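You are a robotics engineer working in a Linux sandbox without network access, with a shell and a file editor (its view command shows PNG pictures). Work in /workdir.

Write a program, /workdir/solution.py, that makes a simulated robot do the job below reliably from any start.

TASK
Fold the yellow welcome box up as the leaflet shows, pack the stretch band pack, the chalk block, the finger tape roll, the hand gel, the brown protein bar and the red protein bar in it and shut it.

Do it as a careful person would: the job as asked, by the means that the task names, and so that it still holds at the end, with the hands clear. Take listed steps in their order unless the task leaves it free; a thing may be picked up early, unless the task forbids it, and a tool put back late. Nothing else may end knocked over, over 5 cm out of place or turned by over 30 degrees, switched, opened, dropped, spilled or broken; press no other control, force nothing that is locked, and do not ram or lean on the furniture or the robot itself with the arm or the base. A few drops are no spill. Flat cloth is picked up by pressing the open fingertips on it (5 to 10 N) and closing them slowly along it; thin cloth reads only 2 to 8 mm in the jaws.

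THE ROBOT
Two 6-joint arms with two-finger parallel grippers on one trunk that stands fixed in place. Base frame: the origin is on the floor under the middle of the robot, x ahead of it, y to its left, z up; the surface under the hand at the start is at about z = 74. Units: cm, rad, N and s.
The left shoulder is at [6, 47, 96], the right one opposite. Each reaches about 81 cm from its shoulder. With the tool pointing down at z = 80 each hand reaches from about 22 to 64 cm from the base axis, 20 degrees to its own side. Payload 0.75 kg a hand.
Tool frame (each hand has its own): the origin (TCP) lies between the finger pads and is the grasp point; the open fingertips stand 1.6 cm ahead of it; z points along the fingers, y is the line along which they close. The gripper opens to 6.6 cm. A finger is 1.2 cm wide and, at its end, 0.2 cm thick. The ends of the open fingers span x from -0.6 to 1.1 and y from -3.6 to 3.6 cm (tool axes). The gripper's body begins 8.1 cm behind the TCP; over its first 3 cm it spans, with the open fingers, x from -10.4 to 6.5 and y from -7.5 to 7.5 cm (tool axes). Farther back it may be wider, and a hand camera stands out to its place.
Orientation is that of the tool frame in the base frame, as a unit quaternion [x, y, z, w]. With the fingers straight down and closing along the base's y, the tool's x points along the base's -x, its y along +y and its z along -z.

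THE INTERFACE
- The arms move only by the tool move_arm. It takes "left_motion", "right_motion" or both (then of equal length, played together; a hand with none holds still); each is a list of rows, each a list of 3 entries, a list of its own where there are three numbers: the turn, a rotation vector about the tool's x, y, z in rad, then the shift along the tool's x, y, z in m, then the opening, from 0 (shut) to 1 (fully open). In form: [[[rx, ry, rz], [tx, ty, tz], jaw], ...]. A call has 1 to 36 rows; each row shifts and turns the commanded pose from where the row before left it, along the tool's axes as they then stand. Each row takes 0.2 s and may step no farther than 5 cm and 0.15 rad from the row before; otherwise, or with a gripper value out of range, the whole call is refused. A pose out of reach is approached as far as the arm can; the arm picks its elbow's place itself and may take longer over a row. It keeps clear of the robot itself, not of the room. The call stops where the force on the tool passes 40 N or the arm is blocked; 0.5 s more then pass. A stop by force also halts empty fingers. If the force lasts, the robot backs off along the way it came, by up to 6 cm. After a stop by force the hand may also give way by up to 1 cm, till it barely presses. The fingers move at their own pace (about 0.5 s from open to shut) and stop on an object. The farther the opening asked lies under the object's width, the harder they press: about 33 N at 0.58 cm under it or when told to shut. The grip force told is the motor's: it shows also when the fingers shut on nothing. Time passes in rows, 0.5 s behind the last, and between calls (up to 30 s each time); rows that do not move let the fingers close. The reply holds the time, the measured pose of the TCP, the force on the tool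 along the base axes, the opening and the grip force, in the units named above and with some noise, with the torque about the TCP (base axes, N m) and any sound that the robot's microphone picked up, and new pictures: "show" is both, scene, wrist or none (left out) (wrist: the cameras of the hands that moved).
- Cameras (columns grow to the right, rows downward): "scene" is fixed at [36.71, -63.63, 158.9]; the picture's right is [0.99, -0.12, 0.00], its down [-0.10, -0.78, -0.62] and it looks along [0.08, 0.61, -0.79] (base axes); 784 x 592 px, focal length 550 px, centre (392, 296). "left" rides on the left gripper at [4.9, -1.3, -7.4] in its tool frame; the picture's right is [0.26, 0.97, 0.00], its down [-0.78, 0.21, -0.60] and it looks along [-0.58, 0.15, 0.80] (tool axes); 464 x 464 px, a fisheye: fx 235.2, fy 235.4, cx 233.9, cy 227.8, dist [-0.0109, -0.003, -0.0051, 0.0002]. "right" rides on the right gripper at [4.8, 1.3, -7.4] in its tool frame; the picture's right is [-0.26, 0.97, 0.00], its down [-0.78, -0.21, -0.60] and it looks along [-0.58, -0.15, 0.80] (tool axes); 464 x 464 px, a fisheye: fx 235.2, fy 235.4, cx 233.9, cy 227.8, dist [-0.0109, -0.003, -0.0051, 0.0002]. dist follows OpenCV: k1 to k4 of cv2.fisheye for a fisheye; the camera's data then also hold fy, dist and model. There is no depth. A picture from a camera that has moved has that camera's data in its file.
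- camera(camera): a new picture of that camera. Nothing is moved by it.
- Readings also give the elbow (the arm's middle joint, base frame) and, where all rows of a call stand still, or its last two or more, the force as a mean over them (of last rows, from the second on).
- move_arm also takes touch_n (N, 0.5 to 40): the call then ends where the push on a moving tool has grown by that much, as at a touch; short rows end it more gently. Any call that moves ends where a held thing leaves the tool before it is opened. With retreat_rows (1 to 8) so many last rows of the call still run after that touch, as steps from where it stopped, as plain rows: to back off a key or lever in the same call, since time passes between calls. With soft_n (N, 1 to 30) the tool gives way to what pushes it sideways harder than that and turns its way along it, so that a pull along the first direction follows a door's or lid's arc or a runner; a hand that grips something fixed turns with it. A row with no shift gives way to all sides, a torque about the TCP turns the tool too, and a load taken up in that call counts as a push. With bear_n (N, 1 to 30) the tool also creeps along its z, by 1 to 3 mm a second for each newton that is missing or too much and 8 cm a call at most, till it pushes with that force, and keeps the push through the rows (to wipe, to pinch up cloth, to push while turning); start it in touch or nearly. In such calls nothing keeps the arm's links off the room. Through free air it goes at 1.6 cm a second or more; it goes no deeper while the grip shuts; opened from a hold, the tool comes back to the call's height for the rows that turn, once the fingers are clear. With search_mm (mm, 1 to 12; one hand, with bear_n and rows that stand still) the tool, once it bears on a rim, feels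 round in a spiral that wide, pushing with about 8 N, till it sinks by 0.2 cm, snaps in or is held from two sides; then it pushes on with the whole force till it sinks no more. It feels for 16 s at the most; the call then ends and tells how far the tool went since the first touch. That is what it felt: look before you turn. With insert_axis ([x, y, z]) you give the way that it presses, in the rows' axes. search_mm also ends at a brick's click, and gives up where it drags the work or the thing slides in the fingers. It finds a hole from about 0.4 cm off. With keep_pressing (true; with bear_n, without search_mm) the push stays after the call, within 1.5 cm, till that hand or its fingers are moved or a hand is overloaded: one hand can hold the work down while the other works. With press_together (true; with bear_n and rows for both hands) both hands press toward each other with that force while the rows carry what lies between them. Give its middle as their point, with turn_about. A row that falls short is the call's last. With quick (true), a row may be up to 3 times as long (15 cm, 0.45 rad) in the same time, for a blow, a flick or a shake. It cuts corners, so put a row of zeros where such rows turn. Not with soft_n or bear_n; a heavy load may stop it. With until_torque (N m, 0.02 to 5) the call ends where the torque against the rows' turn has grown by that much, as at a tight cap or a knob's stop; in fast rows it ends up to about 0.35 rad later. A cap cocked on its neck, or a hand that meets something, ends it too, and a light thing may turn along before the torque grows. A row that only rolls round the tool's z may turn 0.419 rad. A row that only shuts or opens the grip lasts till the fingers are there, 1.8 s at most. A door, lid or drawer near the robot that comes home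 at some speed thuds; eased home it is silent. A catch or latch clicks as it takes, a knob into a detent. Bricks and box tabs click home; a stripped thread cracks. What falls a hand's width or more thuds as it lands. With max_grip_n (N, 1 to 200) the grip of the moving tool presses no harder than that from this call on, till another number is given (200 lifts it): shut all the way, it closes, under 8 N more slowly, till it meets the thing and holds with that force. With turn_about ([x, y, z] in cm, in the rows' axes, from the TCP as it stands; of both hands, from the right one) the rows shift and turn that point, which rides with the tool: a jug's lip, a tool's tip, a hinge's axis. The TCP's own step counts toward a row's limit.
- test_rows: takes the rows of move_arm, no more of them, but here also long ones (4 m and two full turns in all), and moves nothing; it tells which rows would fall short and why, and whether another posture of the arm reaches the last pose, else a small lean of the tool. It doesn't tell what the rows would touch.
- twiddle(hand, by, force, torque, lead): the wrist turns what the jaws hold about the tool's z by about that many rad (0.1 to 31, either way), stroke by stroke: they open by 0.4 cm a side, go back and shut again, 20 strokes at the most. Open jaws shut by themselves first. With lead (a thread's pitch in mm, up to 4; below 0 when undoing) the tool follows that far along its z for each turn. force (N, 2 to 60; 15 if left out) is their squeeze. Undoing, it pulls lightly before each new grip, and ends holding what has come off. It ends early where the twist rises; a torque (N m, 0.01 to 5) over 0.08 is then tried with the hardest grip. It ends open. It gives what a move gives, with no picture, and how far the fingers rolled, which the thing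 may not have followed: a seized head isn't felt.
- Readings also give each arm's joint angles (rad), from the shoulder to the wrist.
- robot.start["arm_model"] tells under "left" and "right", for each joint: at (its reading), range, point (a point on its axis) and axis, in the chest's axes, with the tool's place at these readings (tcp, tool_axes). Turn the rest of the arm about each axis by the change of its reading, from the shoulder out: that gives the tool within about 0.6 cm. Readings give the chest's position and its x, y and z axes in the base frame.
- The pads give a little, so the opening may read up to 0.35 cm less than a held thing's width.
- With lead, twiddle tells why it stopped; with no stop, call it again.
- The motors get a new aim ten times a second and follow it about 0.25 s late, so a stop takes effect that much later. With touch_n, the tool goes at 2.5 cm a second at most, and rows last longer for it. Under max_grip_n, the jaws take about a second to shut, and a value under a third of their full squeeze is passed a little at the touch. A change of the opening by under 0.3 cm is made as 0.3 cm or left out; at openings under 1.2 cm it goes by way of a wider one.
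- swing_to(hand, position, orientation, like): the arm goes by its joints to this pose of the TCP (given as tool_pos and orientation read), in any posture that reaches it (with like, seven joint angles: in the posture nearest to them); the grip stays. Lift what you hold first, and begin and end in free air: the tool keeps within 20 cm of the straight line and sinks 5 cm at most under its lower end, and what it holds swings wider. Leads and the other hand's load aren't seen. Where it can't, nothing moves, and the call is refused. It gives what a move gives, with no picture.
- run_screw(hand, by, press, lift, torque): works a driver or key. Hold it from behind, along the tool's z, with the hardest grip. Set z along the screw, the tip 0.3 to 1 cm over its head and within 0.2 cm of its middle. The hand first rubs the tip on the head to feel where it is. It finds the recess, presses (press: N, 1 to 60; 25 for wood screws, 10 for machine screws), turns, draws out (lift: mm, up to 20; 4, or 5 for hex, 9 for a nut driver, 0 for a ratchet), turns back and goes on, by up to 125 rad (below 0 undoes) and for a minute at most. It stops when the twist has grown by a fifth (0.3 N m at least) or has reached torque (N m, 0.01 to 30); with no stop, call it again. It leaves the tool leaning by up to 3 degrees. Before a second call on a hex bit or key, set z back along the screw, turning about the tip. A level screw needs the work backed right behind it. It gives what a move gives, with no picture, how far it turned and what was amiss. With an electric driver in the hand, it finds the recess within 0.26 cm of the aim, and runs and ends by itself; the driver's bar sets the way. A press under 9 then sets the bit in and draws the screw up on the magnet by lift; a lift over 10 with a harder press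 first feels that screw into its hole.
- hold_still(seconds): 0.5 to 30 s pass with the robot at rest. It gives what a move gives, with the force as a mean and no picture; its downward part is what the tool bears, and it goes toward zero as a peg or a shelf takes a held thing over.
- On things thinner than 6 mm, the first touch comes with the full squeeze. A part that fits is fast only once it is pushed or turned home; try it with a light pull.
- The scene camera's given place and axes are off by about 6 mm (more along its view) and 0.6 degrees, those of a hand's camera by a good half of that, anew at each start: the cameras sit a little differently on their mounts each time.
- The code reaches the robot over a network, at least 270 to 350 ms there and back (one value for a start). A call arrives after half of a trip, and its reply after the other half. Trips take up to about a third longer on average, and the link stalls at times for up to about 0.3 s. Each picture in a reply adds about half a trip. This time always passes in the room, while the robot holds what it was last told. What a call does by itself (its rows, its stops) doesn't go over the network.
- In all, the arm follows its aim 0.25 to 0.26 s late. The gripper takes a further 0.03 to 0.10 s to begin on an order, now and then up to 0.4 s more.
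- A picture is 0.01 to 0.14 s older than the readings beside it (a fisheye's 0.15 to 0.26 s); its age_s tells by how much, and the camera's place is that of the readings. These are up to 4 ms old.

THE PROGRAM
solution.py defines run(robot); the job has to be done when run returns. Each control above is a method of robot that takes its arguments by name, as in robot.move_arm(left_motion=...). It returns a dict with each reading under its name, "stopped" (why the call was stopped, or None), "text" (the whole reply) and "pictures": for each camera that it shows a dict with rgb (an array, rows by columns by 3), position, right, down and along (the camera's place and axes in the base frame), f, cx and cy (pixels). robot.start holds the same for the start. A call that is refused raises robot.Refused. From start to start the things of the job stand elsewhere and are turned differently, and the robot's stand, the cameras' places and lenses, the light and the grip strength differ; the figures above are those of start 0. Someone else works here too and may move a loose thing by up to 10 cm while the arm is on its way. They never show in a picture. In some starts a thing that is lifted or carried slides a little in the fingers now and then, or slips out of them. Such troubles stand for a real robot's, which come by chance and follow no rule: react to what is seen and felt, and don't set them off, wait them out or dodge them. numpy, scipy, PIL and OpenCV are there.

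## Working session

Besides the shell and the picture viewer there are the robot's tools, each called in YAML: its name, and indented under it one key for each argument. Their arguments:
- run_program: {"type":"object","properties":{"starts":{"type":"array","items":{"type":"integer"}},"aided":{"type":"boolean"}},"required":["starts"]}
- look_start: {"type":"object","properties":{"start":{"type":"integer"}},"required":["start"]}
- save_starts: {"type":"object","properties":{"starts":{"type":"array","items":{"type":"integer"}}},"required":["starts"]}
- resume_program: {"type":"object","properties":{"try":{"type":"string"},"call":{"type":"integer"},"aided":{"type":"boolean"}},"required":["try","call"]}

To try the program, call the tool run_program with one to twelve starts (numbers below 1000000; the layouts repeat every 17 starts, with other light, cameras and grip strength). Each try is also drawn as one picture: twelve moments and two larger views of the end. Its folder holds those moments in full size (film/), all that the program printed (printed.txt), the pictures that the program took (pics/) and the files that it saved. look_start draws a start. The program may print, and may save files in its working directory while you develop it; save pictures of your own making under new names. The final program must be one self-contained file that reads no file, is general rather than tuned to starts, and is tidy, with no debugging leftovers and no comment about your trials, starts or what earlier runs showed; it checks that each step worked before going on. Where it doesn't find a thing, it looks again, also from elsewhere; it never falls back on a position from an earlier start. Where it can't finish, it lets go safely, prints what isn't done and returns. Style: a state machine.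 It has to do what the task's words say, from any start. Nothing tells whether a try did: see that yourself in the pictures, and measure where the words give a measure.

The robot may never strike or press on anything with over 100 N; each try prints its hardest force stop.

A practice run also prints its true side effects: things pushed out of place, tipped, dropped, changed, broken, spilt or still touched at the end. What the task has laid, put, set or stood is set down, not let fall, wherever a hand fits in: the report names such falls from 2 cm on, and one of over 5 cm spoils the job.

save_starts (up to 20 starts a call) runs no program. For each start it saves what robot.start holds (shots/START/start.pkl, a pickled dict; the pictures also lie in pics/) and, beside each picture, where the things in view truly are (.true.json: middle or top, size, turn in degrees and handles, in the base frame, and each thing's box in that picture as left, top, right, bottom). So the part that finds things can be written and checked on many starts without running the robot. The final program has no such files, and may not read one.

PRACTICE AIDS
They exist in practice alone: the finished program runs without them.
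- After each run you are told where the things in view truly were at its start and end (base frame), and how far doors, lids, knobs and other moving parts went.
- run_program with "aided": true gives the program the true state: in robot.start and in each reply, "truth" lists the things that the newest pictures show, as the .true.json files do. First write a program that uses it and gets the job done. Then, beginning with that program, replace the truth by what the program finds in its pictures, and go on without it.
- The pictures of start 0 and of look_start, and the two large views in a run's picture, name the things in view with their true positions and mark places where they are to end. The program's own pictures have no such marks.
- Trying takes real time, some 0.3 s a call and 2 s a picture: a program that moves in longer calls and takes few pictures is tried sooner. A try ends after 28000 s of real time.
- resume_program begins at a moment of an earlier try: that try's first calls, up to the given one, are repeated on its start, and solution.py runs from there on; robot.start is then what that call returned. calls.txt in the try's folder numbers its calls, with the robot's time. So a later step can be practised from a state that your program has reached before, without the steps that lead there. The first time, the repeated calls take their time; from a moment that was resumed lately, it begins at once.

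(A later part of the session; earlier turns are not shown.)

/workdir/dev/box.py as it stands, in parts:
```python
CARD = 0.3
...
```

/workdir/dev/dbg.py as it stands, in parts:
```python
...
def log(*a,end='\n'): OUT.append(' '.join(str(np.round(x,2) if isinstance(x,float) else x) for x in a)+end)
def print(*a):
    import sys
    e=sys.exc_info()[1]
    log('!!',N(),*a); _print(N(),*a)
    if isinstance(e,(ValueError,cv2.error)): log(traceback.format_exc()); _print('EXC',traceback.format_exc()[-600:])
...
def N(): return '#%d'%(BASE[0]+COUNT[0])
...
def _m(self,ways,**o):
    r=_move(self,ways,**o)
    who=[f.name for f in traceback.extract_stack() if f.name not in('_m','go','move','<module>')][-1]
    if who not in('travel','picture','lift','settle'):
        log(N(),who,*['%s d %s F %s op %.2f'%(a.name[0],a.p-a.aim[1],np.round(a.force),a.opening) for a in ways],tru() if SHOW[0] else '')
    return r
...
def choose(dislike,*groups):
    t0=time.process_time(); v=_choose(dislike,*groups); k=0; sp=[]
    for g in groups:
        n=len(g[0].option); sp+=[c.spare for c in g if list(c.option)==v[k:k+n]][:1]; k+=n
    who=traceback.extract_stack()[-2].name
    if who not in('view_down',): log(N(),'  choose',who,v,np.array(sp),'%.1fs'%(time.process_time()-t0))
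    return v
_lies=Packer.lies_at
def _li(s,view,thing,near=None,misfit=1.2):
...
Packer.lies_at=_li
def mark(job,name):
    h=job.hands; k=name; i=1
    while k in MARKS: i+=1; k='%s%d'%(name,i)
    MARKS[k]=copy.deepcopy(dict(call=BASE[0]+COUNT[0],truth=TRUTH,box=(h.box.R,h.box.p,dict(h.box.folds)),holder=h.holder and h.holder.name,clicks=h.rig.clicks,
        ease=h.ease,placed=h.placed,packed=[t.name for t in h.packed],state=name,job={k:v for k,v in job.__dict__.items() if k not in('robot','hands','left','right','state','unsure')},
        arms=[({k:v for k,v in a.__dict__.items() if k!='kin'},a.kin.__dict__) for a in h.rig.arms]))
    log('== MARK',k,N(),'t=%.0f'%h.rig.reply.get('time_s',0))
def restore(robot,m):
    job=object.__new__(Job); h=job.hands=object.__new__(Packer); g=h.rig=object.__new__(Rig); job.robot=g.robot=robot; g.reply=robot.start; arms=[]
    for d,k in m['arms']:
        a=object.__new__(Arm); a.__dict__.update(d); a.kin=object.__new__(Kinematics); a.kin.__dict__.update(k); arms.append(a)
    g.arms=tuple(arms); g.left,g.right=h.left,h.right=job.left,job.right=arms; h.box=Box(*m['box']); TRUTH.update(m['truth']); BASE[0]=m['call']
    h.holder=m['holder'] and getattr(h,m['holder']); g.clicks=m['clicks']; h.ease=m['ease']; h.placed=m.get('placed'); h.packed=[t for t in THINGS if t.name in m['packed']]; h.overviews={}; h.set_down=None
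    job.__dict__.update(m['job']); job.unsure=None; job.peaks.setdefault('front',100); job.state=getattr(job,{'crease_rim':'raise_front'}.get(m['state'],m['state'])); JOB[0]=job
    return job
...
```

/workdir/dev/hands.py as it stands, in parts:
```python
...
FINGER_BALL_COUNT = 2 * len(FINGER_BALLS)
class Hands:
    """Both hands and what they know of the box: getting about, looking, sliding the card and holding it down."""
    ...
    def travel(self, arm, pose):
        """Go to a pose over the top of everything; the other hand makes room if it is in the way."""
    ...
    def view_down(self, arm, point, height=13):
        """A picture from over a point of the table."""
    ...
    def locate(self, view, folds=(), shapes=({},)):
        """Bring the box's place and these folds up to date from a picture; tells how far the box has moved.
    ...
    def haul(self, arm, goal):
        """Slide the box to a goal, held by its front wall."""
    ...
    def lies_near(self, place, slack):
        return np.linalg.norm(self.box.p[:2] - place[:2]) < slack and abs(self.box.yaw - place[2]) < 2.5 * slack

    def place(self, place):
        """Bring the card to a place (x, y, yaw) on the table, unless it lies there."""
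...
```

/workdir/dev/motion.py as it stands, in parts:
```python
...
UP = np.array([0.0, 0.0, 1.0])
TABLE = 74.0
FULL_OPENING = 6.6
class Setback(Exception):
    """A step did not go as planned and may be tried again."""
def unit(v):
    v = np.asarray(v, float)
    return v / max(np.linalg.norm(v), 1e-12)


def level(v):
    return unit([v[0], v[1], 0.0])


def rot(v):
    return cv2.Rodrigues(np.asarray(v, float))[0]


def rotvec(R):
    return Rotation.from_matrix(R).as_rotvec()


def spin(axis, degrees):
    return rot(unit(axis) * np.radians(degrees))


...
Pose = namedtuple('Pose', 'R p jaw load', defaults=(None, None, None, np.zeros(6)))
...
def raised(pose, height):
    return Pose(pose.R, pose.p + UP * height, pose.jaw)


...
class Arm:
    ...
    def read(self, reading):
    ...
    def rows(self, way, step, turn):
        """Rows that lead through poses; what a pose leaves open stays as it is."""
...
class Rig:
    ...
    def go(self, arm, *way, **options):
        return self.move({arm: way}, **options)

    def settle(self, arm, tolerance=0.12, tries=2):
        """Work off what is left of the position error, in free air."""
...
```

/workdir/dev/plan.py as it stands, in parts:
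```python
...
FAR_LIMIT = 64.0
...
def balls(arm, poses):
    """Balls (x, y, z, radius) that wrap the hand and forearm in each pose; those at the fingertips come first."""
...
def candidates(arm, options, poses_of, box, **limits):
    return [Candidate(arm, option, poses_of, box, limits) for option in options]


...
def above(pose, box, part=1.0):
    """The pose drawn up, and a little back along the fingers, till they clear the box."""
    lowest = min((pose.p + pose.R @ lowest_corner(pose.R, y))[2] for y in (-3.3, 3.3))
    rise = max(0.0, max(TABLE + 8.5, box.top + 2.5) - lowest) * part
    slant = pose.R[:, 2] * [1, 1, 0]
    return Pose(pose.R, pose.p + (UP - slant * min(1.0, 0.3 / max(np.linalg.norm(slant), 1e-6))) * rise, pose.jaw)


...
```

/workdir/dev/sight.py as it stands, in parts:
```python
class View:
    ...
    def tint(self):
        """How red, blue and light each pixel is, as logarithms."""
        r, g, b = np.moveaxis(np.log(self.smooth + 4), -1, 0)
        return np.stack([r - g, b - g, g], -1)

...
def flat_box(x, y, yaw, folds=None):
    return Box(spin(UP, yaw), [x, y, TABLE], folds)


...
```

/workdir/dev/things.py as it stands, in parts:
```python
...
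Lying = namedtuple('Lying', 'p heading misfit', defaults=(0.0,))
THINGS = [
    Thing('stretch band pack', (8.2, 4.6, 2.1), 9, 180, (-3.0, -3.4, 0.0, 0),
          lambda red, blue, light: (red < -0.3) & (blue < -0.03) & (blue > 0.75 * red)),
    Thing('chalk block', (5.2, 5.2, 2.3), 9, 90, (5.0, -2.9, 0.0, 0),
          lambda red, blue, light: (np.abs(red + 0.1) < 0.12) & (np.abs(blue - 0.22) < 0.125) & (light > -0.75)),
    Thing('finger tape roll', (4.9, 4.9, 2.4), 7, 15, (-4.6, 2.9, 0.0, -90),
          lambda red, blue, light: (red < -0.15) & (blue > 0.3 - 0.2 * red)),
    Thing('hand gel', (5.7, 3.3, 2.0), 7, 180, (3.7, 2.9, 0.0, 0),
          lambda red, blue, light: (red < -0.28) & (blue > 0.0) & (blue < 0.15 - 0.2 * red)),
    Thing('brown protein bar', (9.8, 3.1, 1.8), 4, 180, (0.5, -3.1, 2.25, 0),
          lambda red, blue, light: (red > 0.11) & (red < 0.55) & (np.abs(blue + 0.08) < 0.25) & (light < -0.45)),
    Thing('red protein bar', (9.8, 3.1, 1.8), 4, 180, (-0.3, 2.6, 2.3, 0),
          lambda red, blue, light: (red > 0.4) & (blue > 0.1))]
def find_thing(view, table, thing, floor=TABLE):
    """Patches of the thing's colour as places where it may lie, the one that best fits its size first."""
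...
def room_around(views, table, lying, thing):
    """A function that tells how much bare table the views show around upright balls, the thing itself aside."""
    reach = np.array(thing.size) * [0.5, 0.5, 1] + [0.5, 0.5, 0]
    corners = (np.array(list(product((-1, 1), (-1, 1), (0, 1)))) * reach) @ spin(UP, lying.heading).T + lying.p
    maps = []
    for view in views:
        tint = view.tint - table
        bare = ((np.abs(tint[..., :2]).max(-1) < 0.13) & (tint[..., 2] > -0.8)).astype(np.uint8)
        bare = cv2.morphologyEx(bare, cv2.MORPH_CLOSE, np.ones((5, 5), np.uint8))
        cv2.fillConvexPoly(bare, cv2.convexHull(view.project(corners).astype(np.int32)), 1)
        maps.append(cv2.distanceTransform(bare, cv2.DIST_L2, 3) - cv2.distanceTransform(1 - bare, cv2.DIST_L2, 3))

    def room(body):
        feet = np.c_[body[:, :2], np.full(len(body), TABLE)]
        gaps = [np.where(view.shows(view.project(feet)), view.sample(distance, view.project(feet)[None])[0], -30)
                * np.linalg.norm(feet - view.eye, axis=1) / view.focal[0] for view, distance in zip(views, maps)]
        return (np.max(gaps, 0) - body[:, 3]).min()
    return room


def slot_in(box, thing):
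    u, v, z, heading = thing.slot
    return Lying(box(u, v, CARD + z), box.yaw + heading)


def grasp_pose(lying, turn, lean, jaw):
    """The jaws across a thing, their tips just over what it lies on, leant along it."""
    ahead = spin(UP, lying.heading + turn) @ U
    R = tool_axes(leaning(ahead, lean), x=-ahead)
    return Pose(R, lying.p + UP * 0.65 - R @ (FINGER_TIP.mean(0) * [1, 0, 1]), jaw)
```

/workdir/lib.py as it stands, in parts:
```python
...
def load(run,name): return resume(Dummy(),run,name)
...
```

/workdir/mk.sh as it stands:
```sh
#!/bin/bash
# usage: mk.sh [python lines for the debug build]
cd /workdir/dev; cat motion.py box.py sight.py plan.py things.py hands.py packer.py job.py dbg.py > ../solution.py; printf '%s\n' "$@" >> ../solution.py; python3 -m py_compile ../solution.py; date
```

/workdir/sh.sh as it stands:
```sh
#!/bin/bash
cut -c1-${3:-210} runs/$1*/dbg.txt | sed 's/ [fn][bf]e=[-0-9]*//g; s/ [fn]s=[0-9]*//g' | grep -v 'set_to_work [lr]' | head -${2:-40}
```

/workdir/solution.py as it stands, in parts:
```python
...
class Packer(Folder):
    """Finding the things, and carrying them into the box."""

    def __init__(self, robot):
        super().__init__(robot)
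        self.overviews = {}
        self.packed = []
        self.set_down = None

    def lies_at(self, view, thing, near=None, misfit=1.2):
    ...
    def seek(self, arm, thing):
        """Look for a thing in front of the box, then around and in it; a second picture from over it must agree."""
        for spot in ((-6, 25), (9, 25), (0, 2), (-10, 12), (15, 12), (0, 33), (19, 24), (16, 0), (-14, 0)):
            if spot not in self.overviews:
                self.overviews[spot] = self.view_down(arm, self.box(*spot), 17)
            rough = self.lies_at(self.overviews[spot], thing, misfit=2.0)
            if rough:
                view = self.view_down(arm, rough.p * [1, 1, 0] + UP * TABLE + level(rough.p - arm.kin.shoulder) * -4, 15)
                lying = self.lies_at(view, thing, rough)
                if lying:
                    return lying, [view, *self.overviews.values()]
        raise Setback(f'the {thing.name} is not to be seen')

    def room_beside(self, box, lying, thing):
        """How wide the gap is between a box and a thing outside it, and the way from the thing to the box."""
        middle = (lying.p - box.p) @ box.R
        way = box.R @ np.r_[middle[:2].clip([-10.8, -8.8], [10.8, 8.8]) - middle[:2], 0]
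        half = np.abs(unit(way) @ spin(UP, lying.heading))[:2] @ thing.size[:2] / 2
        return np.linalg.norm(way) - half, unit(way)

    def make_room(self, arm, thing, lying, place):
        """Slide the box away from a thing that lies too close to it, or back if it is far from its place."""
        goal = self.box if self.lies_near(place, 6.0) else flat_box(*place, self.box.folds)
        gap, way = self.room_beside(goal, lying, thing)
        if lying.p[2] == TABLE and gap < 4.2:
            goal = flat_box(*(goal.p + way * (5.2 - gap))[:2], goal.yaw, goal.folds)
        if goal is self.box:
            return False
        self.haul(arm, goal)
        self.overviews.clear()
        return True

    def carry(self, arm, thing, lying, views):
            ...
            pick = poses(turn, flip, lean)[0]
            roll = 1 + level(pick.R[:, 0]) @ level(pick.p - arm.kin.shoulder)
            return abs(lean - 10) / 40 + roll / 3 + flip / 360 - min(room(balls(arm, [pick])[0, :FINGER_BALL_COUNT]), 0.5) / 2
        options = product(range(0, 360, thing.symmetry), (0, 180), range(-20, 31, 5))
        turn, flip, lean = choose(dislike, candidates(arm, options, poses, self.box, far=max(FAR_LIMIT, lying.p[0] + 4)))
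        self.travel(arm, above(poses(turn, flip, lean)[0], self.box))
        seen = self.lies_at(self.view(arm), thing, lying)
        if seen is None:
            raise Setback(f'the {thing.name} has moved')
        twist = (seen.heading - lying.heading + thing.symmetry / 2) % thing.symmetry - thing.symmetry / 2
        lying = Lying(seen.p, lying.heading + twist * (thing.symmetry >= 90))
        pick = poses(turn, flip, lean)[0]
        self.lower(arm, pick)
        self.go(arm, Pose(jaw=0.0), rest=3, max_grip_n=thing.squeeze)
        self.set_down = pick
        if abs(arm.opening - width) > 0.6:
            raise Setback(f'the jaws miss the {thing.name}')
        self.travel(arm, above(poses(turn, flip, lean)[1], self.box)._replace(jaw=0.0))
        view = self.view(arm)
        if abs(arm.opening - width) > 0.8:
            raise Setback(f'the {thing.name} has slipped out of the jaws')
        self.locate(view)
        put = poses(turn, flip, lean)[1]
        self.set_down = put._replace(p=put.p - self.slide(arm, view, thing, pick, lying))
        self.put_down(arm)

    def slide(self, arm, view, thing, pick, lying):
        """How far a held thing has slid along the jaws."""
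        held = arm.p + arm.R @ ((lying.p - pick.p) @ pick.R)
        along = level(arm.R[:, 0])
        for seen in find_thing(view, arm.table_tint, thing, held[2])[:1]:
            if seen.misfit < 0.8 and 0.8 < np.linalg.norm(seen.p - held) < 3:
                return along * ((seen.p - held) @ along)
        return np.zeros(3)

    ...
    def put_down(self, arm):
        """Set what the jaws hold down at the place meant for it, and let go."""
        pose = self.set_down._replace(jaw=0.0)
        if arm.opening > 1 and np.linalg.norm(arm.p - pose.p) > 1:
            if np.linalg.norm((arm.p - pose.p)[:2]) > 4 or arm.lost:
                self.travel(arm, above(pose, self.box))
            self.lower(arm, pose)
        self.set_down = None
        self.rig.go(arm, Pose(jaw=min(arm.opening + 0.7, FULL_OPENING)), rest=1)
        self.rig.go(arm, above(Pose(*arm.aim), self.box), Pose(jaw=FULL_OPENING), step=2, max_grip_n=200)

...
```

```bash
cd /workdir; cp dev/packer.py dev/packer_old1.py; cp dev/things.py dev/things_old1.py; python3 - <<'E'
import json,glob
f=sorted(glob.glob('shots/0/**/*.true.json',recursive=True))
for g in f[:3]:
    for t in json.load(open(g)):
        if 'box' not in t['name']: print(g[-22:],t['name'],t.get('size'),t.get('centre'),t.get('yaw'))
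    break
E
cat > dev/packer.py <<'E'


LOOKOUTS = ((-6, 25), (9, 25), (0, 2), (-10, 12), (15, 12), (0, 33), (19, 24), (16, 0), (-14, 0))


class Packer(Folder):
    """Finding the things, and carrying them into the box."""

    def __init__(self, robot):
        super().__init__(robot)
        self.overviews, self.first_places, self.last_held = {}, {}, {}
        self.packed = []
        self.set_down = None

    def patches(self, view, thing, floor, misfit):
        return [lying for lying in find_thing(view, self.left.table_tint, thing, floor) if lying.misfit < misfit]

    def seen_again(self, view, thing, lying, misfit):
        return next((seen for seen in self.patches(view, thing, lying.p[2], misfit) if apart(seen.p, lying.p) < 2.0), None)

    def supports(self, point):
        """The heights at which a thing may lie flat at this place, the lowest first."""
        u, v, _ = (point - self.box.p) @ self.box.R
        return [TABLE] if abs(u) > 10.6 or abs(v) > 8.6 else [TABLE + CARD, TABLE + CARD + LAYER]

    def seek(self, arm, thing):
        """Look for a thing in front of the box, then around and in it; closer pictures must agree.

        One that has been in the jaws may have fallen askew, and is looked for first where they let go of it."""
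        handled = thing in self.last_held
        spots = [tuple((self.last_held[thing] - self.box.p) @ self.box.R)[:2]] if handled else []
        for spot in (*spots, *LOOKOUTS):
            if spot not in self.overviews:
                self.overviews[spot] = self.view_down(arm, self.box(*spot), 17)
            for rough in self.patches(self.overviews[spot], thing, TABLE + handled, 4.5 if spot in spots else 2.0 + handled)[:2]:
                if handled and spot in spots and apart(rough.p, self.last_held[thing]) > 14:
                    continue
                lying, views = (self.range_on if handled else self.look_closer)(arm, thing, rough)
                if lying:
                    return lying, [*views, *self.overviews.values()]
        raise Setback(f'the {thing.name} is not to be seen')

    def view_over(self, arm, point):
        return self.view_down(arm, point * [1, 1, 0] + UP * TABLE - level(point - arm.kin.shoulder) * 4, 15)

    def look_closer(self, arm, thing, rough):
        view = self.view_over(arm, rough.p)
        return self.seen_again(view, thing, rough, 1.2), [view]

    def range_on(self, arm, thing, rough):
        """Where a thing lies and how high, from two pictures."""
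        middle = rough.p - self.box.R[:, 1] * 4 * (len(self.supports(rough.p)) > 1)
        views = [self.view_over(arm, middle + self.box.R[:, 0] * aside) for aside in (5, -5)]
        pairs = [pair for floor in TABLE + np.arange(-0.4, 5, 0.2)
                 for pair in product(*[self.patches(view, thing, floor, 5.0) for view in views])
                 if max(apart(seen.p, rough.p) for seen in pair) < 3.5]
        pair = min(pairs, key=lambda pair: apart(pair[0].p, pair[1].p) + (pair[0].misfit + pair[1].misfit) / 10, default=None)
        if pair is None or apart(pair[0].p, pair[1].p) > 1.0:
            return None, views
        lying = min(pair, key=lambda seen: seen.misfit)._replace(p=(pair[0].p + pair[1].p) / 2)
        for floor in self.supports(lying.p):
            if abs(lying.p[2] - floor) < 0.7 or lying.p[2] < floor < TABLE + 1:
                return lying._replace(p=np.r_[lying.p[:2], floor]), views
        return lying, views

    def room_beside(self, box, lying, thing):
        """How wide the gap is between a box and a thing outside it, and the way from the thing to the box."""
        middle = (lying.p - box.p) @ box.R
        way = box.R @ np.r_[middle[:2].clip([-10.8, -8.8], [10.8, 8.8]) - middle[:2], 0]
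        half = np.abs(unit(way) @ spin(UP, lying.heading))[:2] @ thing.size[:2] / 2
        return np.linalg.norm(way) - half, unit(way)

    def make_room(self, arm, thing, lying, place):
        """Slide the box away from a thing that lies too close to it, or back if it is far from its place."""
        goal = self.box if self.lies_near(place, 6.0) else flat_box(*place, self.box.folds)
        gap, way = self.room_beside(goal, lying, thing)
        if self.supports(lying.p) == [TABLE] and gap < 3.2:
            goal = flat_box(*(goal.p + way * min(4.5 - gap, 5.0))[:2], goal.yaw, goal.folds)
        if goal is self.box:
            return False
        self.haul(arm, goal)
        self.overviews.clear()
        return True

    def carry(self, arm, thing, lying, views):
        self.first_places.setdefault(thing, lying)
        width = thing.size[1]
        room = room_around(views, arm.table_tint, lying, thing)

        def poses(turn, flip, lean, play):
            return [grasp_pose(lying, turn, lean, min(width + play, FULL_OPENING)),
                    grasp_pose(slot_in(self.box, thing), flip, lean, width + 0.6)]

        def dislike(turn, flip, lean, play):
            pick = poses(turn, flip, lean, play)[0]
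            roll = 1 + level(pick.R[:, 0]) @ level(pick.p - arm.kin.shoulder)
            return (abs(lean - 10) / 40 + roll / 3 + flip / 360 - play * 1.2
                    - min(room(balls(arm, [pick])[0, :FINGER_BALL_COUNT]), 0.5) / 2)
        options = product(range(0, 360, thing.symmetry), (0, 180), range(-30, 31, 5), (1.5, 0.8))
        option = choose(dislike, candidates(arm, options, poses, self.box, far=max(FAR_LIMIT, lying.p[0] + 4)))
        self.travel(arm, above(poses(*option)[0], self.box))
        seen = self.seen_again(self.view(arm), thing, lying, lying.misfit + 1.0)
        if seen is None:
            raise Setback(f'the {thing.name} has moved')
        twist = (seen.heading - lying.heading + thing.symmetry / 2) % thing.symmetry - thing.symmetry / 2
        lying = Lying(seen.p, lying.heading + twist * (thing.symmetry >= 90), lying.misfit)
        pick = poses(*option)[0]
        self.pick_up(arm, thing, lying, pick)
        if abs(arm.opening - width) > 0.6 or lying.p[2] not in self.supports(lying.p):
            self.lay_flat(arm, thing, min(lying.p[2] - self.supports(lying.p)[0], 2.5))
            raise Setback(f'the {thing.name} lay askew')
        self.travel(arm, above(poses(*option)[1], self.box)._replace(jaw=0.0))
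        view = self.view(arm)
        if abs(arm.opening - width) > 0.8:
            raise Setback(f'the {thing.name} has slipped out of the jaws')
        self.locate(view)
        put = poses(*option)[1]
        self.set_down = (thing, put._replace(p=put.p - self.slide(arm, view, thing, pick, lying)))
        self.put_down(arm)

    def pick_up(self, arm, thing, lying, pose):
        self.hover(arm, pose)
        if self.seen_again(self.view(arm), thing, lying, lying.misfit + 3.0) is None:
            raise Setback(f'the {thing.name} has moved')
        self.go(arm, pose, step=0.9)
        self.go(arm, Pose(jaw=0.0), rest=3, max_grip_n=thing.squeeze)
        self.set_down = (thing, pose)
        if not thing.size[2] - 0.6 < arm.opening < thing.size[1] + 0.6 + 0.6 * (thing in self.last_held):
            raise Setback(f'the jaws miss the {thing.name}')

    def lay_flat(self, arm, thing, hang):
        """Put a thing that hangs askew in the jaws back where it first lay, the hand tilted so that it comes to lie flat."""
        def poses(turn, bank):
            R, p, jaw, _ = grasp_pose(self.first_places[thing], turn, 0, FULL_OPENING)
            return [Pose(spin(R[:, 0], bank) @ R, p + UP * (1.5 + hang / 2), jaw)]
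        option = choose(lambda *option: (poses(*option)[0].R[:, 0] - poses(*option)[0].R[:, 2]) @ (U + V) / 2,
                        candidates(arm, product((0, 180), (-42, 42)), poses, self.box))
        pose = poses(*option)[0]._replace(jaw=0.0)
        self.go(arm, raised(above(Pose(*arm.aim, 0.0), self.box), hang))
        self.travel(arm, raised(above(pose, self.box), hang))
        self.set_down = (thing, pose)
        self.put_down(arm, FULL_OPENING)

    def slide(self, arm, view, thing, pick, lying):
        """How far a held thing has slid along the jaws."""
        held = arm.p + arm.R @ ((lying.p - pick.p) @ pick.R)
        along = level(arm.R[:, 0])
        for seen in self.patches(view, thing, held[2], 0.8)[:1]:
            if 0.8 < np.linalg.norm(seen.p - held) < 3:
                return along * ((seen.p - held) @ along)
        return np.zeros(3)

    def hover(self, arm, pose):
        self.go(arm, above(pose, self.box), above(pose, self.box, 0.4))
        self.rig.settle(arm)

    def put_down(self, arm, play=0.7):
        """Set what the jaws hold down at the place meant for it, and let go."""
        thing, pose = self.set_down
        pose = pose._replace(jaw=0.0)
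        if arm.opening > 1 and np.linalg.norm(arm.p - pose.p) > 1:
            if apart(arm.p, pose.p) > 4 or arm.lost:
                self.travel(arm, above(pose, self.box))
            self.hover(arm, pose)
            self.go(arm, pose, step=0.9)
        self.set_down, self.last_held[thing] = None, arm.p
        self.rig.go(arm, Pose(jaw=min(arm.opening + play, FULL_OPENING)), rest=1)
        self.rig.go(arm, above(Pose(*arm.aim), self.box), Pose(jaw=FULL_OPENING), step=2, max_grip_n=200)

    def is_packed(self, arm, thing):
        slot = slot_in(self.box, thing)
        for view_of in (self.view, lambda arm: self.view_over(arm, slot.p - self.box.R[:, 1] * 4)):
            for seen in self.patches(view_of(arm), thing, slot.p[2], 1.5):
                u, v, _ = (seen.p - slot.p) @ self.box.R
                if abs(u) < 1.3 and abs(v) < 1.3 + 0.7 * (thing.slot[2] > 0):
                    return True
        return False
E
python3 - <<'E'
p='dev/things.py'; s=open(p).read()
s=s.replace("(-3.0, -3.4, 0.0, 0)","(-4.8, -3.2, 0.0, -90)").replace("(5.0, -2.9, 0.0, 0)","(6.2, 1.2, 0.0, 0)").replace("(-4.6, 2.9, 0.0, -90)","(-4.6, 4.2, 0.0, -90)").replace("(3.7, 2.9, 0.0, 0)","(0.8, -3.0, 0.0, -90)").replace("(0.5, -3.1, 2.25, 0)","(-4.7, -0.5, LAYER, -90)").replace("(-0.3, 2.6, 2.3, 0)","(5.8, 0.6, LAYER, -90)")
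s=s.replace("THINGS = [","LAYER = 2.3\nTHINGS = [")
s=s.replace("        bare = ((np.abs(tint[..., :2]).max(-1) < 0.13) & (tint[..., 2] > -0.8)).astype(np.uint8)","        bare = ((np.abs(tint[..., :2]).max(-1) < 0.13) & (tint[..., 2] > -0.8) | (view.card > 0.5)).astype(np.uint8)")
s=s.replace("how much bare table the views","how much bare table or card the views").replace("np.full(len(body), TABLE)","np.full(len(body), lying.p[2])")
open(p,'w').write(s)
p='dev/motion.py'; s=open(p).read()
s=s.replace("def rot(v):","def apart(a, b):\n    return np.linalg.norm((a - b)[:2])\n\n\ndef rot(v):")
open(p,'w').write(s)
p='dev/dbg.py'; s=open(p).read()
old=s[s.index("_lies=Packer.lies_at"):s.index("def mark(")]
new='''def _show(tag,thing,r):
    t=TRUTH.get(thing.name)
    log(N(),'  '+tag,thing.name[:6],r and (np.round(r.p,1).tolist(),round(r.heading),round(float(r.misfit),1)),'T',t and (t['centre'],t['yaw'],t.get('tilt')))
_again=Packer.seen_again
def _li(s,view,thing,lying,misfit):
    r=_again(s,view,thing,lying,misfit); _show('I',thing,r); return r
Packer.seen_again=_li
_range=Packer.range_on
def _ra(s,arm,thing,rough):
    r=_range(s,arm,thing,rough); _show('S',thing,r[0]); return r
Packer.range_on=_ra
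_isp=Packer.is_packed
def _ip(s,arm,thing):
    r=_isp(s,arm,thing); t=TRUTH.get(thing.name); b=TRUTH.get('inside top')
    if t and b: log(N(),'  P',thing.name[:6],r,'off',np.round((np.array(t['centre'])-b['centre']-[0,0.15,0])@spin(UP,b['yaw']+180)-[*thing.slot[:2],0],1),'yaw',(t['yaw']-b['yaw'])%180,'tilt',t.get('tilt'))
    return r
Packer.is_packed=_ip
DROPS={}
_travel=Hands.travel
def _tr(s,arm,pose):
    who=traceback.extract_stack()[-2].name
    if who=='carry' and s.set_down and DROPS.get(s.set_down[0].name[:3]):
        v=DROPS[s.set_down[0].name[:3]].pop(0); rows=arm.rows
        def cut(way,step,turn):
            out=[]
            for p in way:
                (R0,p0)=arm.aim; n=1+int(np.linalg.norm(p.p-p0)/1.0); w=rotvec(R0.T@p.R)
                for t in np.arange(1,n+1)/n:
                    q=Pose(R0@rot(w*t),p0+(p.p-p0)*t,0.0)
                    if q.p[2]>TABLE+9.5 and ((q.p-s.box.p)@s.box.R)[1]<v:
                        out+=rows([q],step,turn); arm.jaw=6.6; return out+rows([Pose(p=q.p+unit(p.p-p0)*1.5)],step,turn)+rows([Pose()],step,turn)
                out+=rows([p],step,turn)
            return out
        arm.rows=cut
        try: _travel(s,arm,pose)
        except Setback: pass
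        finally: del arm.rows
        raise Setback('DROPPED at v=%.1f'%v)
    return _travel(s,arm,pose)
Hands.travel=_tr
'''
s=s.replace(old,new).replace("h.overviews={}; h.set_down=None","h.overviews={}; h.set_down=None; h.first_places={}; h.last_held={}")
s=s.replace("if who not in('travel','picture','lift','settle'):","if who not in('travel','picture','lift','settle','hover','_tr'):")
open(p,'w').write(s)
E
./mk.sh "RESUME=('080_start121','pack')"
```

```text
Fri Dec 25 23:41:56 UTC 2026Traceback (most recent call last):
  File "<stdin>", line 5, in <module>
TypeError: string indices must be integers, not 'str'
```

resume_program:
  try: "080_start121"
  call: 302
  aided: true

```text
start 121: the program ran to its end; ended at 1067 s after 137 calls; force stops 0; side effects: none; picture: runs/083_start121/film.png
truly, at the start (base frame, cm): yellow welcome box middle [42.3, -2.7, 74.1], turned -162.0 degrees; stretch band pack middle [48.1, 33.9, 75.0], turned -21.0 degrees; yellow welcome box inside top [42.3, -2.8, 74.3], turned -162.0 degrees; chalk block middle [46.2, 24.3, 75.1], turned -89.0 degrees; finger tape roll middle [62.1, 32.2, 75.2], turned -65.0 degrees; hand gel middle [55.4, 22.6, 75.0], turned -15.0 degrees; brown protein bar middle [33.9, 21.5, 74.9], turned 15.0 degrees; red protein bar middle [35.2, 31.1, 74.9], turned 14.0 degrees; yellow welcome box right front ear middle [26.1, 3.9, 74.1], turned to -0.0 degrees (shut 90.0, open 0.0); yellow welcome box right side middle [29.5, -6.8, 74.1], turned to 0.0 degrees (shut 90.0, open 0.0); yellow welcome box front wall middle [38.8, 8.2, 74.1], turned to -0.0 degrees (shut 90.0, open 0.0); yellow welcome box wall top middle [37.8, 11.1, 74.1], turned to -0.0 degrees (shut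 90.0, open 0.0); yellow welcome box inner wall middle [36.9, 14.0, 74.1], turned to -0.0 degrees (shut 90.0, open 0.0); yellow welcome box right back ear middle [33.0, -17.5, 74.1], turned to 0.0 degrees (shut 90.0, open 0.0); yellow welcome box back wall middle [45.8, -13.6, 74.1], turned to -0.0 degrees (shut 90.0, open 0.0); yellow welcome box left front ear middle [51.6, 12.2, 74.1], turned to -0.0 degrees (shut 90.0, open 0.0)
truly, at the end (base frame, cm): yellow welcome box inside top [40.8, 3.3, 74.3], turned -179.0 degrees; yellow welcome box wall top middle [40.6, 11.8, 79.7], turned to 84.1 degrees (shut 90.0, open 0.0); yellow welcome box front wall middle [40.6, 12.2, 76.9], turned to 89.5 degrees (shut 90.0, open 0.0); star collar middle [45.5, 46.0, 74.9], turned -56.0 degrees; yellow welcome box inner wall middle [40.6, 11.5, 77.0], turned to 95.1 degrees (shut 90.0, open 0.0); dumbbell bar middle [36.5, 52.0, 76.1], turned 89.0 degrees; yellow welcome box lid flap middle [40.6, 11.0, 77.2], turned to 87.2 degrees (shut 90.0, open 0.0); small yellow plate middle [56.5, 40.5, 78.6], turned 0.0 degrees; medium green plate middle [56.5, 44.9, 79.6], turned 0.0 degrees; large red plate middle [56.5, 49.3, 80.3], turned 0.0 degrees; yellow welcome box back wall middle [41.0, -5.3, 76.9], turned to 87.7 degrees (shut 90.0, open 0.0); yellow welcome box lid middle [40.8, 2.8, 79.6], turned to 92.6 degrees (shut 90.0, open 0.0); yellow welcome box right side middle [30.1, 3.3, 76.9], turned to 89.4 degrees (shut 90.0, open 0.0); yellow welcome box right lid wing middle [30.6, 2.9, 77.4], turned to 91.0 degrees (shut 90.0, open 0.0); large red plate middle [56.5, 53.7, 80.3], turned 0.0 degrees; yellow welcome box left side middle [51.4, 3.7, 76.9], turned to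 89.4 degrees (shut 90.0, open 0.0)
truly, parts that move: yellow welcome box right front ear turns from 90 (shut) to 0 (open) degrees: -0 at the start, -22.6 to 149.6 on the way, 89.6 at the end; yellow welcome box right side turns from 90 (shut) to 0 (open) degrees: 0 at the start, 0 to 144.4 on the way, 89.4 at the end; yellow welcome box front wall turns from 90 (shut) to 0 (open) degrees: -0 at the start, -0.1 to 89.9 on the way, 89.5 at the end; yellow welcome box wall top turns from 90 (shut) to 0 (open) degrees: -0 at the start, -0 to 97.3 on the way, 84.1 at the end; yellow welcome box inner wall turns from 90 (shut) to 0 (open) degrees: -0 at the start, -0 to 108.2 on the way, 95.1 at the end; yellow welcome box right back ear turns from 90 (shut) to 0 (open) degrees: 0 at the start, -22.6 to 148.9 on the way, 89.5 at the end; yellow welcome box back wall turns from 90 (shut) to 0 (open) degrees: -0 at the start, -0.1 to 90.5 on the way, 87.7 at the end; yellow welcome box left front ear turns from 90 (shut) to 0 (open) degrees: -0 at the start, -18.8 to 150.7 on the way, 89.6 at the end
#439 The box is folded, packed and shut.
```

```bash
cd /workdir; ./sh.sh 083 200 150 | grep -v "put_down\|^#[0-9]*   V\|tuck_lid" | head -70
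```

```text
== MARK pack #302 t=795
#306   I stretc ([48.3, 34.1, 74.0], 159, 0.1) T ([48.1, 33.9, 75.0], -21.0, 0)
#306   choose carry [180, 0, 10, 1.5] [-0.01] 0.1s
#308   I stretc ([48.3, 34.1, 74.0], 159, 0.1) T ([48.1, 33.9, 75.0], -21.0, 0)
#312   I stretc ([48.3, 34.1, 74.0], 159, 0.1) T ([48.1, 33.9, 75.0], -21.0, 0)
#313 pick_up l d [ 0.05 -0.01  0.18] F [-6.  1.  2.] op 6.11 
#314 pick_up l d [ 0.24 -0.07  0.2 ] F [-3.  1.  2.] op 4.53 
== MARK pack2 #323 t=832
#325   I chalk  ([46.4, 24.5, 74.0], 91, 0.2) T ([46.2, 24.3, 75.1], -89.0, 0)
#325   choose carry [270, 0, 10, 1.5] [0.61] 0.1s
#327   I chalk  ([46.4, 24.5, 74.0], 91, 0.2) T ([46.2, 24.3, 75.1], -89.0, 0)
#331   I chalk  ([46.4, 24.5, 74.0], 92, 0.1) T ([46.2, 24.3, 75.1], -89.0, 0)
#332 pick_up l d [ 0.01 -0.08  0.23] F [-5.  3.  3.] op 6.60 
#333 pick_up l d [ 0.23 -0.04  0.19] F [-3.  1.  2.] op 5.15 
== MARK pack3 #342 t=865
#346   I finger ([62.3, 32.3, 74.0], 91, 0.4) T ([62.1, 32.2, 75.2], -65.0, 0)
#346   choose carry [255, 0, 10, 1.5] [0.04] 1.0s
#348   I finger ([62.3, 32.4, 74.0], 45, 0.2) T ([62.1, 32.2, 75.2], -65.0, 0)
#352   I finger ([62.2, 32.3, 74.0], 27, 0.1) T ([62.1, 32.2, 75.2], -65.0, 0)
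#353 pick_up l d [0.17 0.12 0.  ] F [-9.  2.  2.] op 6.60 
#354 pick_up l d [0.33 0.08 0.  ] F [-4.  0.  2.] op 4.99 
== MARK pack4 #363 t=902
#365   I hand g ([54.8, 23.0, 74.0], 166, 0.2) T ([55.4, 22.6, 75.0], -15.0, 0)
#365   choose carry [180, 0, 10, 1.5] [2.09] 0.0s
#367   I hand g ([54.8, 22.9, 74.0], 165, 0.1) T ([55.4, 22.6, 75.0], -15.0, 0)
#370   I hand g ([54.8, 22.9, 74.0], 165, 0.2) T ([55.4, 22.6, 75.0], -15.0, 0)
#371 pick_up l d [-0.02  0.01  0.  ] F [-8.  3.  3.] op 4.77 
#372 pick_up l d [ 0.22 -0.04 -0.  ] F [-6.  2.  2.] op 3.35 
== MARK pack5 #381 t=933
#383   I brown  ([33.8, 21.6, 74.0], 14, 0.6) T ([33.9, 21.5, 74.9], 15.0, 0)
#383   choose carry [0, 0, 10, 1.5] [1.95] 0.0s
#385   I brown  ([33.7, 21.6, 74.0], 15, 0.3) T ([33.9, 21.5, 74.9], 15.0, 0)
#388   I brown  ([33.6, 21.6, 74.0], 15, 0.2) T ([33.9, 21.5, 74.9], 15.0, 0)
#389 pick_up l d [-0.02 -0.06  0.21] F [-3.  3.  2.] op 4.62 
#390 pick_up l d [ 0.16 -0.15  0.22] F [-2.  2.  2.] op 3.07 
== MARK pack6 #399 t=967
#401   I red pr ([35.1, 31.3, 74.0], 14, 0.4) T ([35.2, 31.1, 74.9], 14.0, 0)
#401   choose carry [0, 0, 10, 1.5] [0.89] 0.1s
#403   I red pr ([35.0, 31.2, 74.0], 14, 0.2) T ([35.2, 31.1, 74.9], 14.0, 0)
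#406   I red pr ([34.9, 31.2, 74.0], 15, 0.2) T ([35.2, 31.1, 74.9], 14.0, 0)
#407 pick_up l d [ 0.08 -0.2   0.12] F [-4.  2.  3.] op 4.56 
#408 pick_up l d [ 0.31 -0.26  0.13] F [-2.  1.  2.] op 3.07 
== MARK pack7 #417 t=1001
== MARK shut_lid #417 t=1001
#432 press_lid l d [ 0.03 -0.31  0.35] F [ 1. -0.  2.] op 3.01 
#433 press_lid l d [-0.01 -0.22  0.06] F [0. 1. 9.] op 3.01 
== MARK finish #437 t=1058
!! #439 The box is folded, packed and shut.
```

```bash
cd /workdir; grep -n "  P \|put_down" runs/083_start121/dbg.txt | cut -c1-140 | head -30; ls runs/083_start121/pics | tail -14; cat mont.py
```

```text
9:#320 put_down l d [-0.01 -0.02  0.21] F [-5.  7.  2.] op 4.53 
10:#321 put_down l d [ 0.08 -0.09  0.22] F [ 3. -4. -0.] op 5.21 
11:#322 put_down l d [ 0.02  0.05 -0.07] F [ 5. -7. -2.] op 6.60 
20:#339 put_down l d [-0.12 -0.09  0.21] F [-8.  9.  2.] op 5.15 
21:#340 put_down l d [-0.11 -0.13  0.21] F [ 0. -0.  0.] op 5.86 
22:#341 put_down l d [-0.01 -0.15 -0.06] F [ 7. -8. -2.] op 6.60 
31:#360 put_down l d [ 0.02 -0.03  0.25] F [-4.  6.  4.] op 4.96 
32:#361 put_down l d [0.02 0.07 0.24] F [-2.  2.  0.] op 5.67 
33:#362 put_down l d [-0.12  0.18 -0.18] F [ 0. -1. -4.] op 6.57 
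42:#378 put_down l d [ 0.12 -0.11  0.26] F [-5.  6.  2.] op 3.35 
43:#379 put_down l d [ 0.15 -0.17  0.26] F [ 1. -1.  0.] op 4.06 
44:#380 put_down l d [ 0.02 -0.2   0.07] F [ 8. -8. -2.] op 6.60 
53:#396 put_down l d [ 0.07 -0.11  0.25] F [-4.  6.  3.] op 3.07 
54:#397 put_down l d [ 0.04 -0.2   0.24] F [-0.  1.  0.] op 3.78 
55:#398 put_down l d [-0.    0.11 -0.19] F [ 3. -5. -4.] op 6.57 
64:#414 put_down l d [0.03 0.01 0.33] F [-8.  8.  1.] op 3.07 
65:#415 put_down l d [ 0.03 -0.04  0.33] F [ 2. -2.  0.] op 3.78 
66:#416 put_down l d [0.09 0.07 0.05] F [ 5. -7. -2.] op 6.57 
459_left.json
459_left.png
462_left.json
462_left.png
466_left.json
466_left.png
473_left.json
473_left.png
475_left.json
475_left.png
477_left.json
477_left.png
494_left.json
494_left.png
import sys,cv2,numpy as np,glob,os
def mont(files,cols,out='v/a.png',w=None,gam=1.0):
    ims=[]
    for f in files:
        im=cv2.imread(f)
        if w: im=cv2.resize(im,(w,int(im.shape[0]*w/im.shape[1])),interpolation=cv2.INTER_AREA)
        im=(255*(im/255.)**gam).astype(np.uint8)
        cv2.putText(im,os.path.basename(f)[:-4],(4,14),0,0.5,(255,255,255),1)
        ims.append(im)
    H=max(i.shape[0] for i in ims); W=max(i.shape[1] for i in ims)
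    ims=[np.pad(i,((0,H-i.shape[0]),(0,W-i.shape[1]),(0,0))) for i in ims]
    while len(ims)%cols: ims.append(np.zeros_like(ims[0]))
    cv2.imwrite(out,np.vstack([np.hstack(ims[k:k+cols]) for k in range(0,len(ims),cols)]))
if __name__=='__main__':
    d=sorted(glob.glob('runs/%s*'%sys.argv[1]))[-1]; cols=int(sys.argv[2]); w=int(sys.argv[3]) or None
    fs=[]
    for a in sys.argv[4:]:
        fs+=sorted(glob.glob(d+'/'+(a if '/' in a else 'pics/'+a)+'*.png'))
    mont(fs,cols,w=w,gam=0.8)
```

```bash
cd /workdir; python3 - <<'E'
import pickle
L=pickle.load(open('runs/083_start121/log.pkl','rb'))
for r in L[::-1]:
    if r.get('n')==417 and 'truth' in r:
        for t in r['truth']:
            if 'wall' not in t['name'] and 'ear' not in t['name']: print({k:v for k,v in t.items() if k in('name','centre','top','size','yaw','tilt')})
        break
E
python3 mont.py 083 2 464 459_left 462_left
```

```text
{'name': 'yellow welcome box', 'centre': [40.8, 3.2, 74.1], 'size': [21.3, 17.3, 0.3], 'yaw': -179.0, 'tilt': 0}
{'name': 'stretch band pack', 'centre': [36.3, 0.2, 75.3], 'size': [8.2, 4.6, 2.1], 'yaw': -90.0, 'tilt': 0}
{'name': 'yellow welcome box inside', 'top': [40.8, 3.0, 74.3], 'size': [18.6, 13.6], 'yaw': -179.0}
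{'name': 'chalk block', 'centre': [46.9, 4.5, 75.4], 'size': [5.2, 5.2, 2.3], 'yaw': -91.0, 'tilt': 0}
{'name': 'finger tape roll', 'centre': [36.2, 7.8, 75.5], 'size': [4.9, 4.9, 2.4], 'yaw': -143.0, 'tilt': 0}
{'name': 'hand gel', 'centre': [42.0, -0.5, 75.3], 'size': [7.4, 3.4, 2.0], 'yaw': -89.0, 'tilt': 0}
{'name': 'brown protein bar', 'centre': [36.4, 2.5, 77.5], 'size': [10.8, 3.2, 1.8], 'yaw': -90.0, 'tilt': 2}
{'name': 'red protein bar', 'centre': [46.8, 4.1, 77.5], 'size': [10.8, 3.2, 1.8], 'yaw': -89.0, 'tilt': 0}
{'name': 'yellow welcome box left side', 'centre': [51.5, 3.3, 76.9]}
{'name': 'yellow welcome box lid flap', 'centre': [41.2, -21.2, 90.7]}
```

View /workdir/v/a.png

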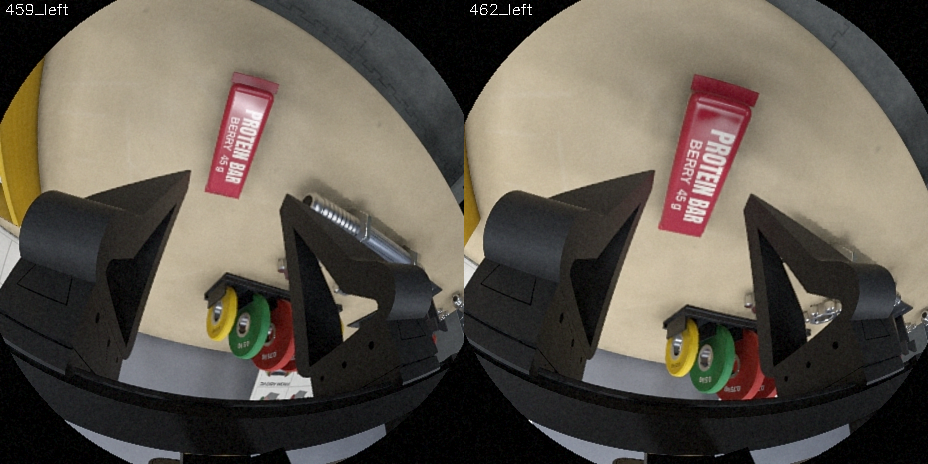

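```bash
cd /workdir; sed -i "s/b=TRUTH.get('inside top')/b=TRUTH.get('')/; s/-b\['centre'\]-\[0,0.15,0\])/-b['centre'])/" dev/dbg.py; cat > pk.sh <<'E'
#!/bin/bash
sed -n '/MARK pack /,/MARK finish/p' runs/$1*/dbg.txt | sed 's/ [fn][bf]e=[-0-9]*//g; s/ [fn]s=[0-9]*//g' | grep -v "^#[0-9]*   V\|tuck_lid\|press_lid\|MARK\|let_go\|op 6.[56][0-9] $" | awk '/put_down|pick_up|straddle|haul/{ if ($0 !~ /F \[[^]]*[0-9][0-9]\.\]/) next } /  I /{ if ($4!="None" && $5!="None" && $0 !~ /None T/) {if (seen[$3 $(NF-1) $(NF-4)]++) next} } {print}' | cut -c1-${2:-150}
E
chmod +x pk.sh; ./mk.sh "RESUME=('080_start121','pack')" "TRIES=8" "DROPS.update({'str':[23,8.6],'cha':[9.5],'fin':[7.5],'han':[10.5],'bro':[8],'red':[6]})"
```

```text
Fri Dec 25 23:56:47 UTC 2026
```

resume_program:
  try: "080_start121"
  call: 302
  aided: true

```text
start 121: the program ran to its end; ended at 1391 s after 320 calls; force stops 0; side effects: wb chalk was dropped, not set down; picture: runs/084_start121/film.png
truly, at the start (base frame, cm): yellow welcome box middle [42.3, -2.7, 74.1], turned -162.0 degrees; stretch band pack middle [48.1, 33.9, 75.0], turned -21.0 degrees; yellow welcome box inside top [42.3, -2.8, 74.3], turned -162.0 degrees; chalk block middle [46.2, 24.3, 75.1], turned -89.0 degrees; finger tape roll middle [62.1, 32.2, 75.2], turned -65.0 degrees; hand gel middle [55.4, 22.6, 75.0], turned -15.0 degrees; brown protein bar middle [33.9, 21.5, 74.9], turned 15.0 degrees; red protein bar middle [35.2, 31.1, 74.9], turned 14.0 degrees; yellow welcome box right front ear middle [26.1, 3.9, 74.1], turned to -0.0 degrees (shut 90.0, open 0.0); yellow welcome box right side middle [29.5, -6.8, 74.1], turned to 0.0 degrees (shut 90.0, open 0.0); yellow welcome box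 front wall middle [38.8, 8.2, 74.1], turned to -0.0 degrees (shut 90.0, open 0.0); yellow welcome box wall top middle [37.8, 11.1, 74.1], turned to -0.0 degrees (shut 90.0, open 0.0); yellow welcome box inner wall middle [36.9, 14.0, 74.1], turned to -0.0 degrees (shut 90.0, open 0.0); yellow welcome box right back ear middle [33.0, -17.5, 74.1], turned to 0.0 degrees (shut 90.0, open 0.0); yellow welcome box back wall middle [45.8, -13.6, 74.1], turned to -0.0 degrees (shut 90.0, open 0.0); yellow welcome box left front ear middle [51.6, 12.2, 74.1], turned to -0.0 degrees (shut 90.0, open 0.0)
truly, at the end (base frame, cm): yellow welcome box middle [41.0, -1.5, 74.1], turned -180.0 degrees; stretch band pack middle [36.2, -4.5, 75.3], turned -90.0 degrees; yellow welcome box inside top [41.0, -1.7, 74.3], turned -180.0 degrees; chalk block middle [50.3, 13.8, 76.6], turned 0.0 degrees; finger tape roll middle [62.1, 32.2, 75.2], turned -65.0 degrees; hand gel middle [56.3, 22.2, 75.0], turned -14.0 degrees; brown protein bar middle [33.9, 21.5, 74.9], turned 15.0 degrees; red protein bar middle [35.2, 31.1, 74.9], turned 14.0 degrees; yellow welcome box lid flap middle [41.1, -26.7, 89.9], turned to 66.3 degrees (shut 90.0, open 0.0); yellow welcome box right lid wing middle [31.0, -19.9, 84.4], turned to 92.0 degrees (shut 90.0, open 0.0); yellow welcome box lid middle [41.1, -21.0, 82.5], turned to 2.9 degrees (shut 90.0, open 0.0); yellow welcome box left lid wing middle [51.1, -19.8, 84.4], turned to 95.8 degrees (shut 90.0, open 0.0); star collar middle [45.5, 46.0, 74.9], turned -56.0 degrees; dumbbell bar middle [36.5, 52.0, 76.1], turned 89.0 degrees; yellow welcome box right back ear middle [33.3, -9.9, 77.0], turned to 88.4 degrees (shut 90.0, open 0.0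); yellow welcome box back wall middle [41.1, -12.4, 75.8], turned to 36.0 degrees (shut 90.0, open 0.0)
truly, parts that move: yellow welcome box right front ear turns from 90 (shut) to 0 (open) degrees: -0 at the start, -0 to 89.6 on the way, 89.6 at the end; yellow welcome box right side turns from 90 (shut) to 0 (open) degrees: 0 at the start, 0 to 88.9 on the way, 88.9 at the end; yellow welcome box front wall turns from 90 (shut) to 0 (open) degrees: -0 at the start, -0 to 89.6 on the way, 89.5 at the end; yellow welcome box wall top turns from 90 (shut) to 0 (open) degrees: -0 at the start, -0 to 84.1 on the way, 82.6 at the end; yellow welcome box inner wall turns from 90 (shut) to 0 (open) degrees: -0 at the start, -0 to 97.3 on the way, 96.6 at the end; yellow welcome box right back ear turns from 90 (shut) to 0 (open) degrees: 0 at the start, 0 to 88.7 on the way, 88.4 at the end; yellow welcome box back wall turns from 90 (shut) to 0 (open) degrees: -0 at the start, -0 to 38.9 on the way, 36 at the end; yellow welcome box left front ear turns from 90 (shut) to 0 (open) degrees: -0 at the start, -0 to -0 on the way, -0 at the end
#315 pack: DROPPED at v=23.0
#339 pack: the stretch band pack lay askew
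#356 pack: the jaws miss the stretch band pack
#377 pack: the jaws miss the stretch band pack
#398 pack: DROPPED at v=8.6
#443 pack: the stretch band pack lay askew
#480 pack: DROPPED at v=9.5
#511 pack: a place is out of reach
#541 pack: the chalk block has moved
#571 pack: the chalk block has moved
#583 pack: the chalk block has moved
#595 pack: the chalk block has moved
#607 pack: the chalk block has moved
#619 pack: the chalk block has moved
#621 Not done: the chalk block is not packed; the finger tape roll is not packed; the hand gel is not packed; the brown protein bar is not packed; the red protein bar is not packed; the lid is not shut
```

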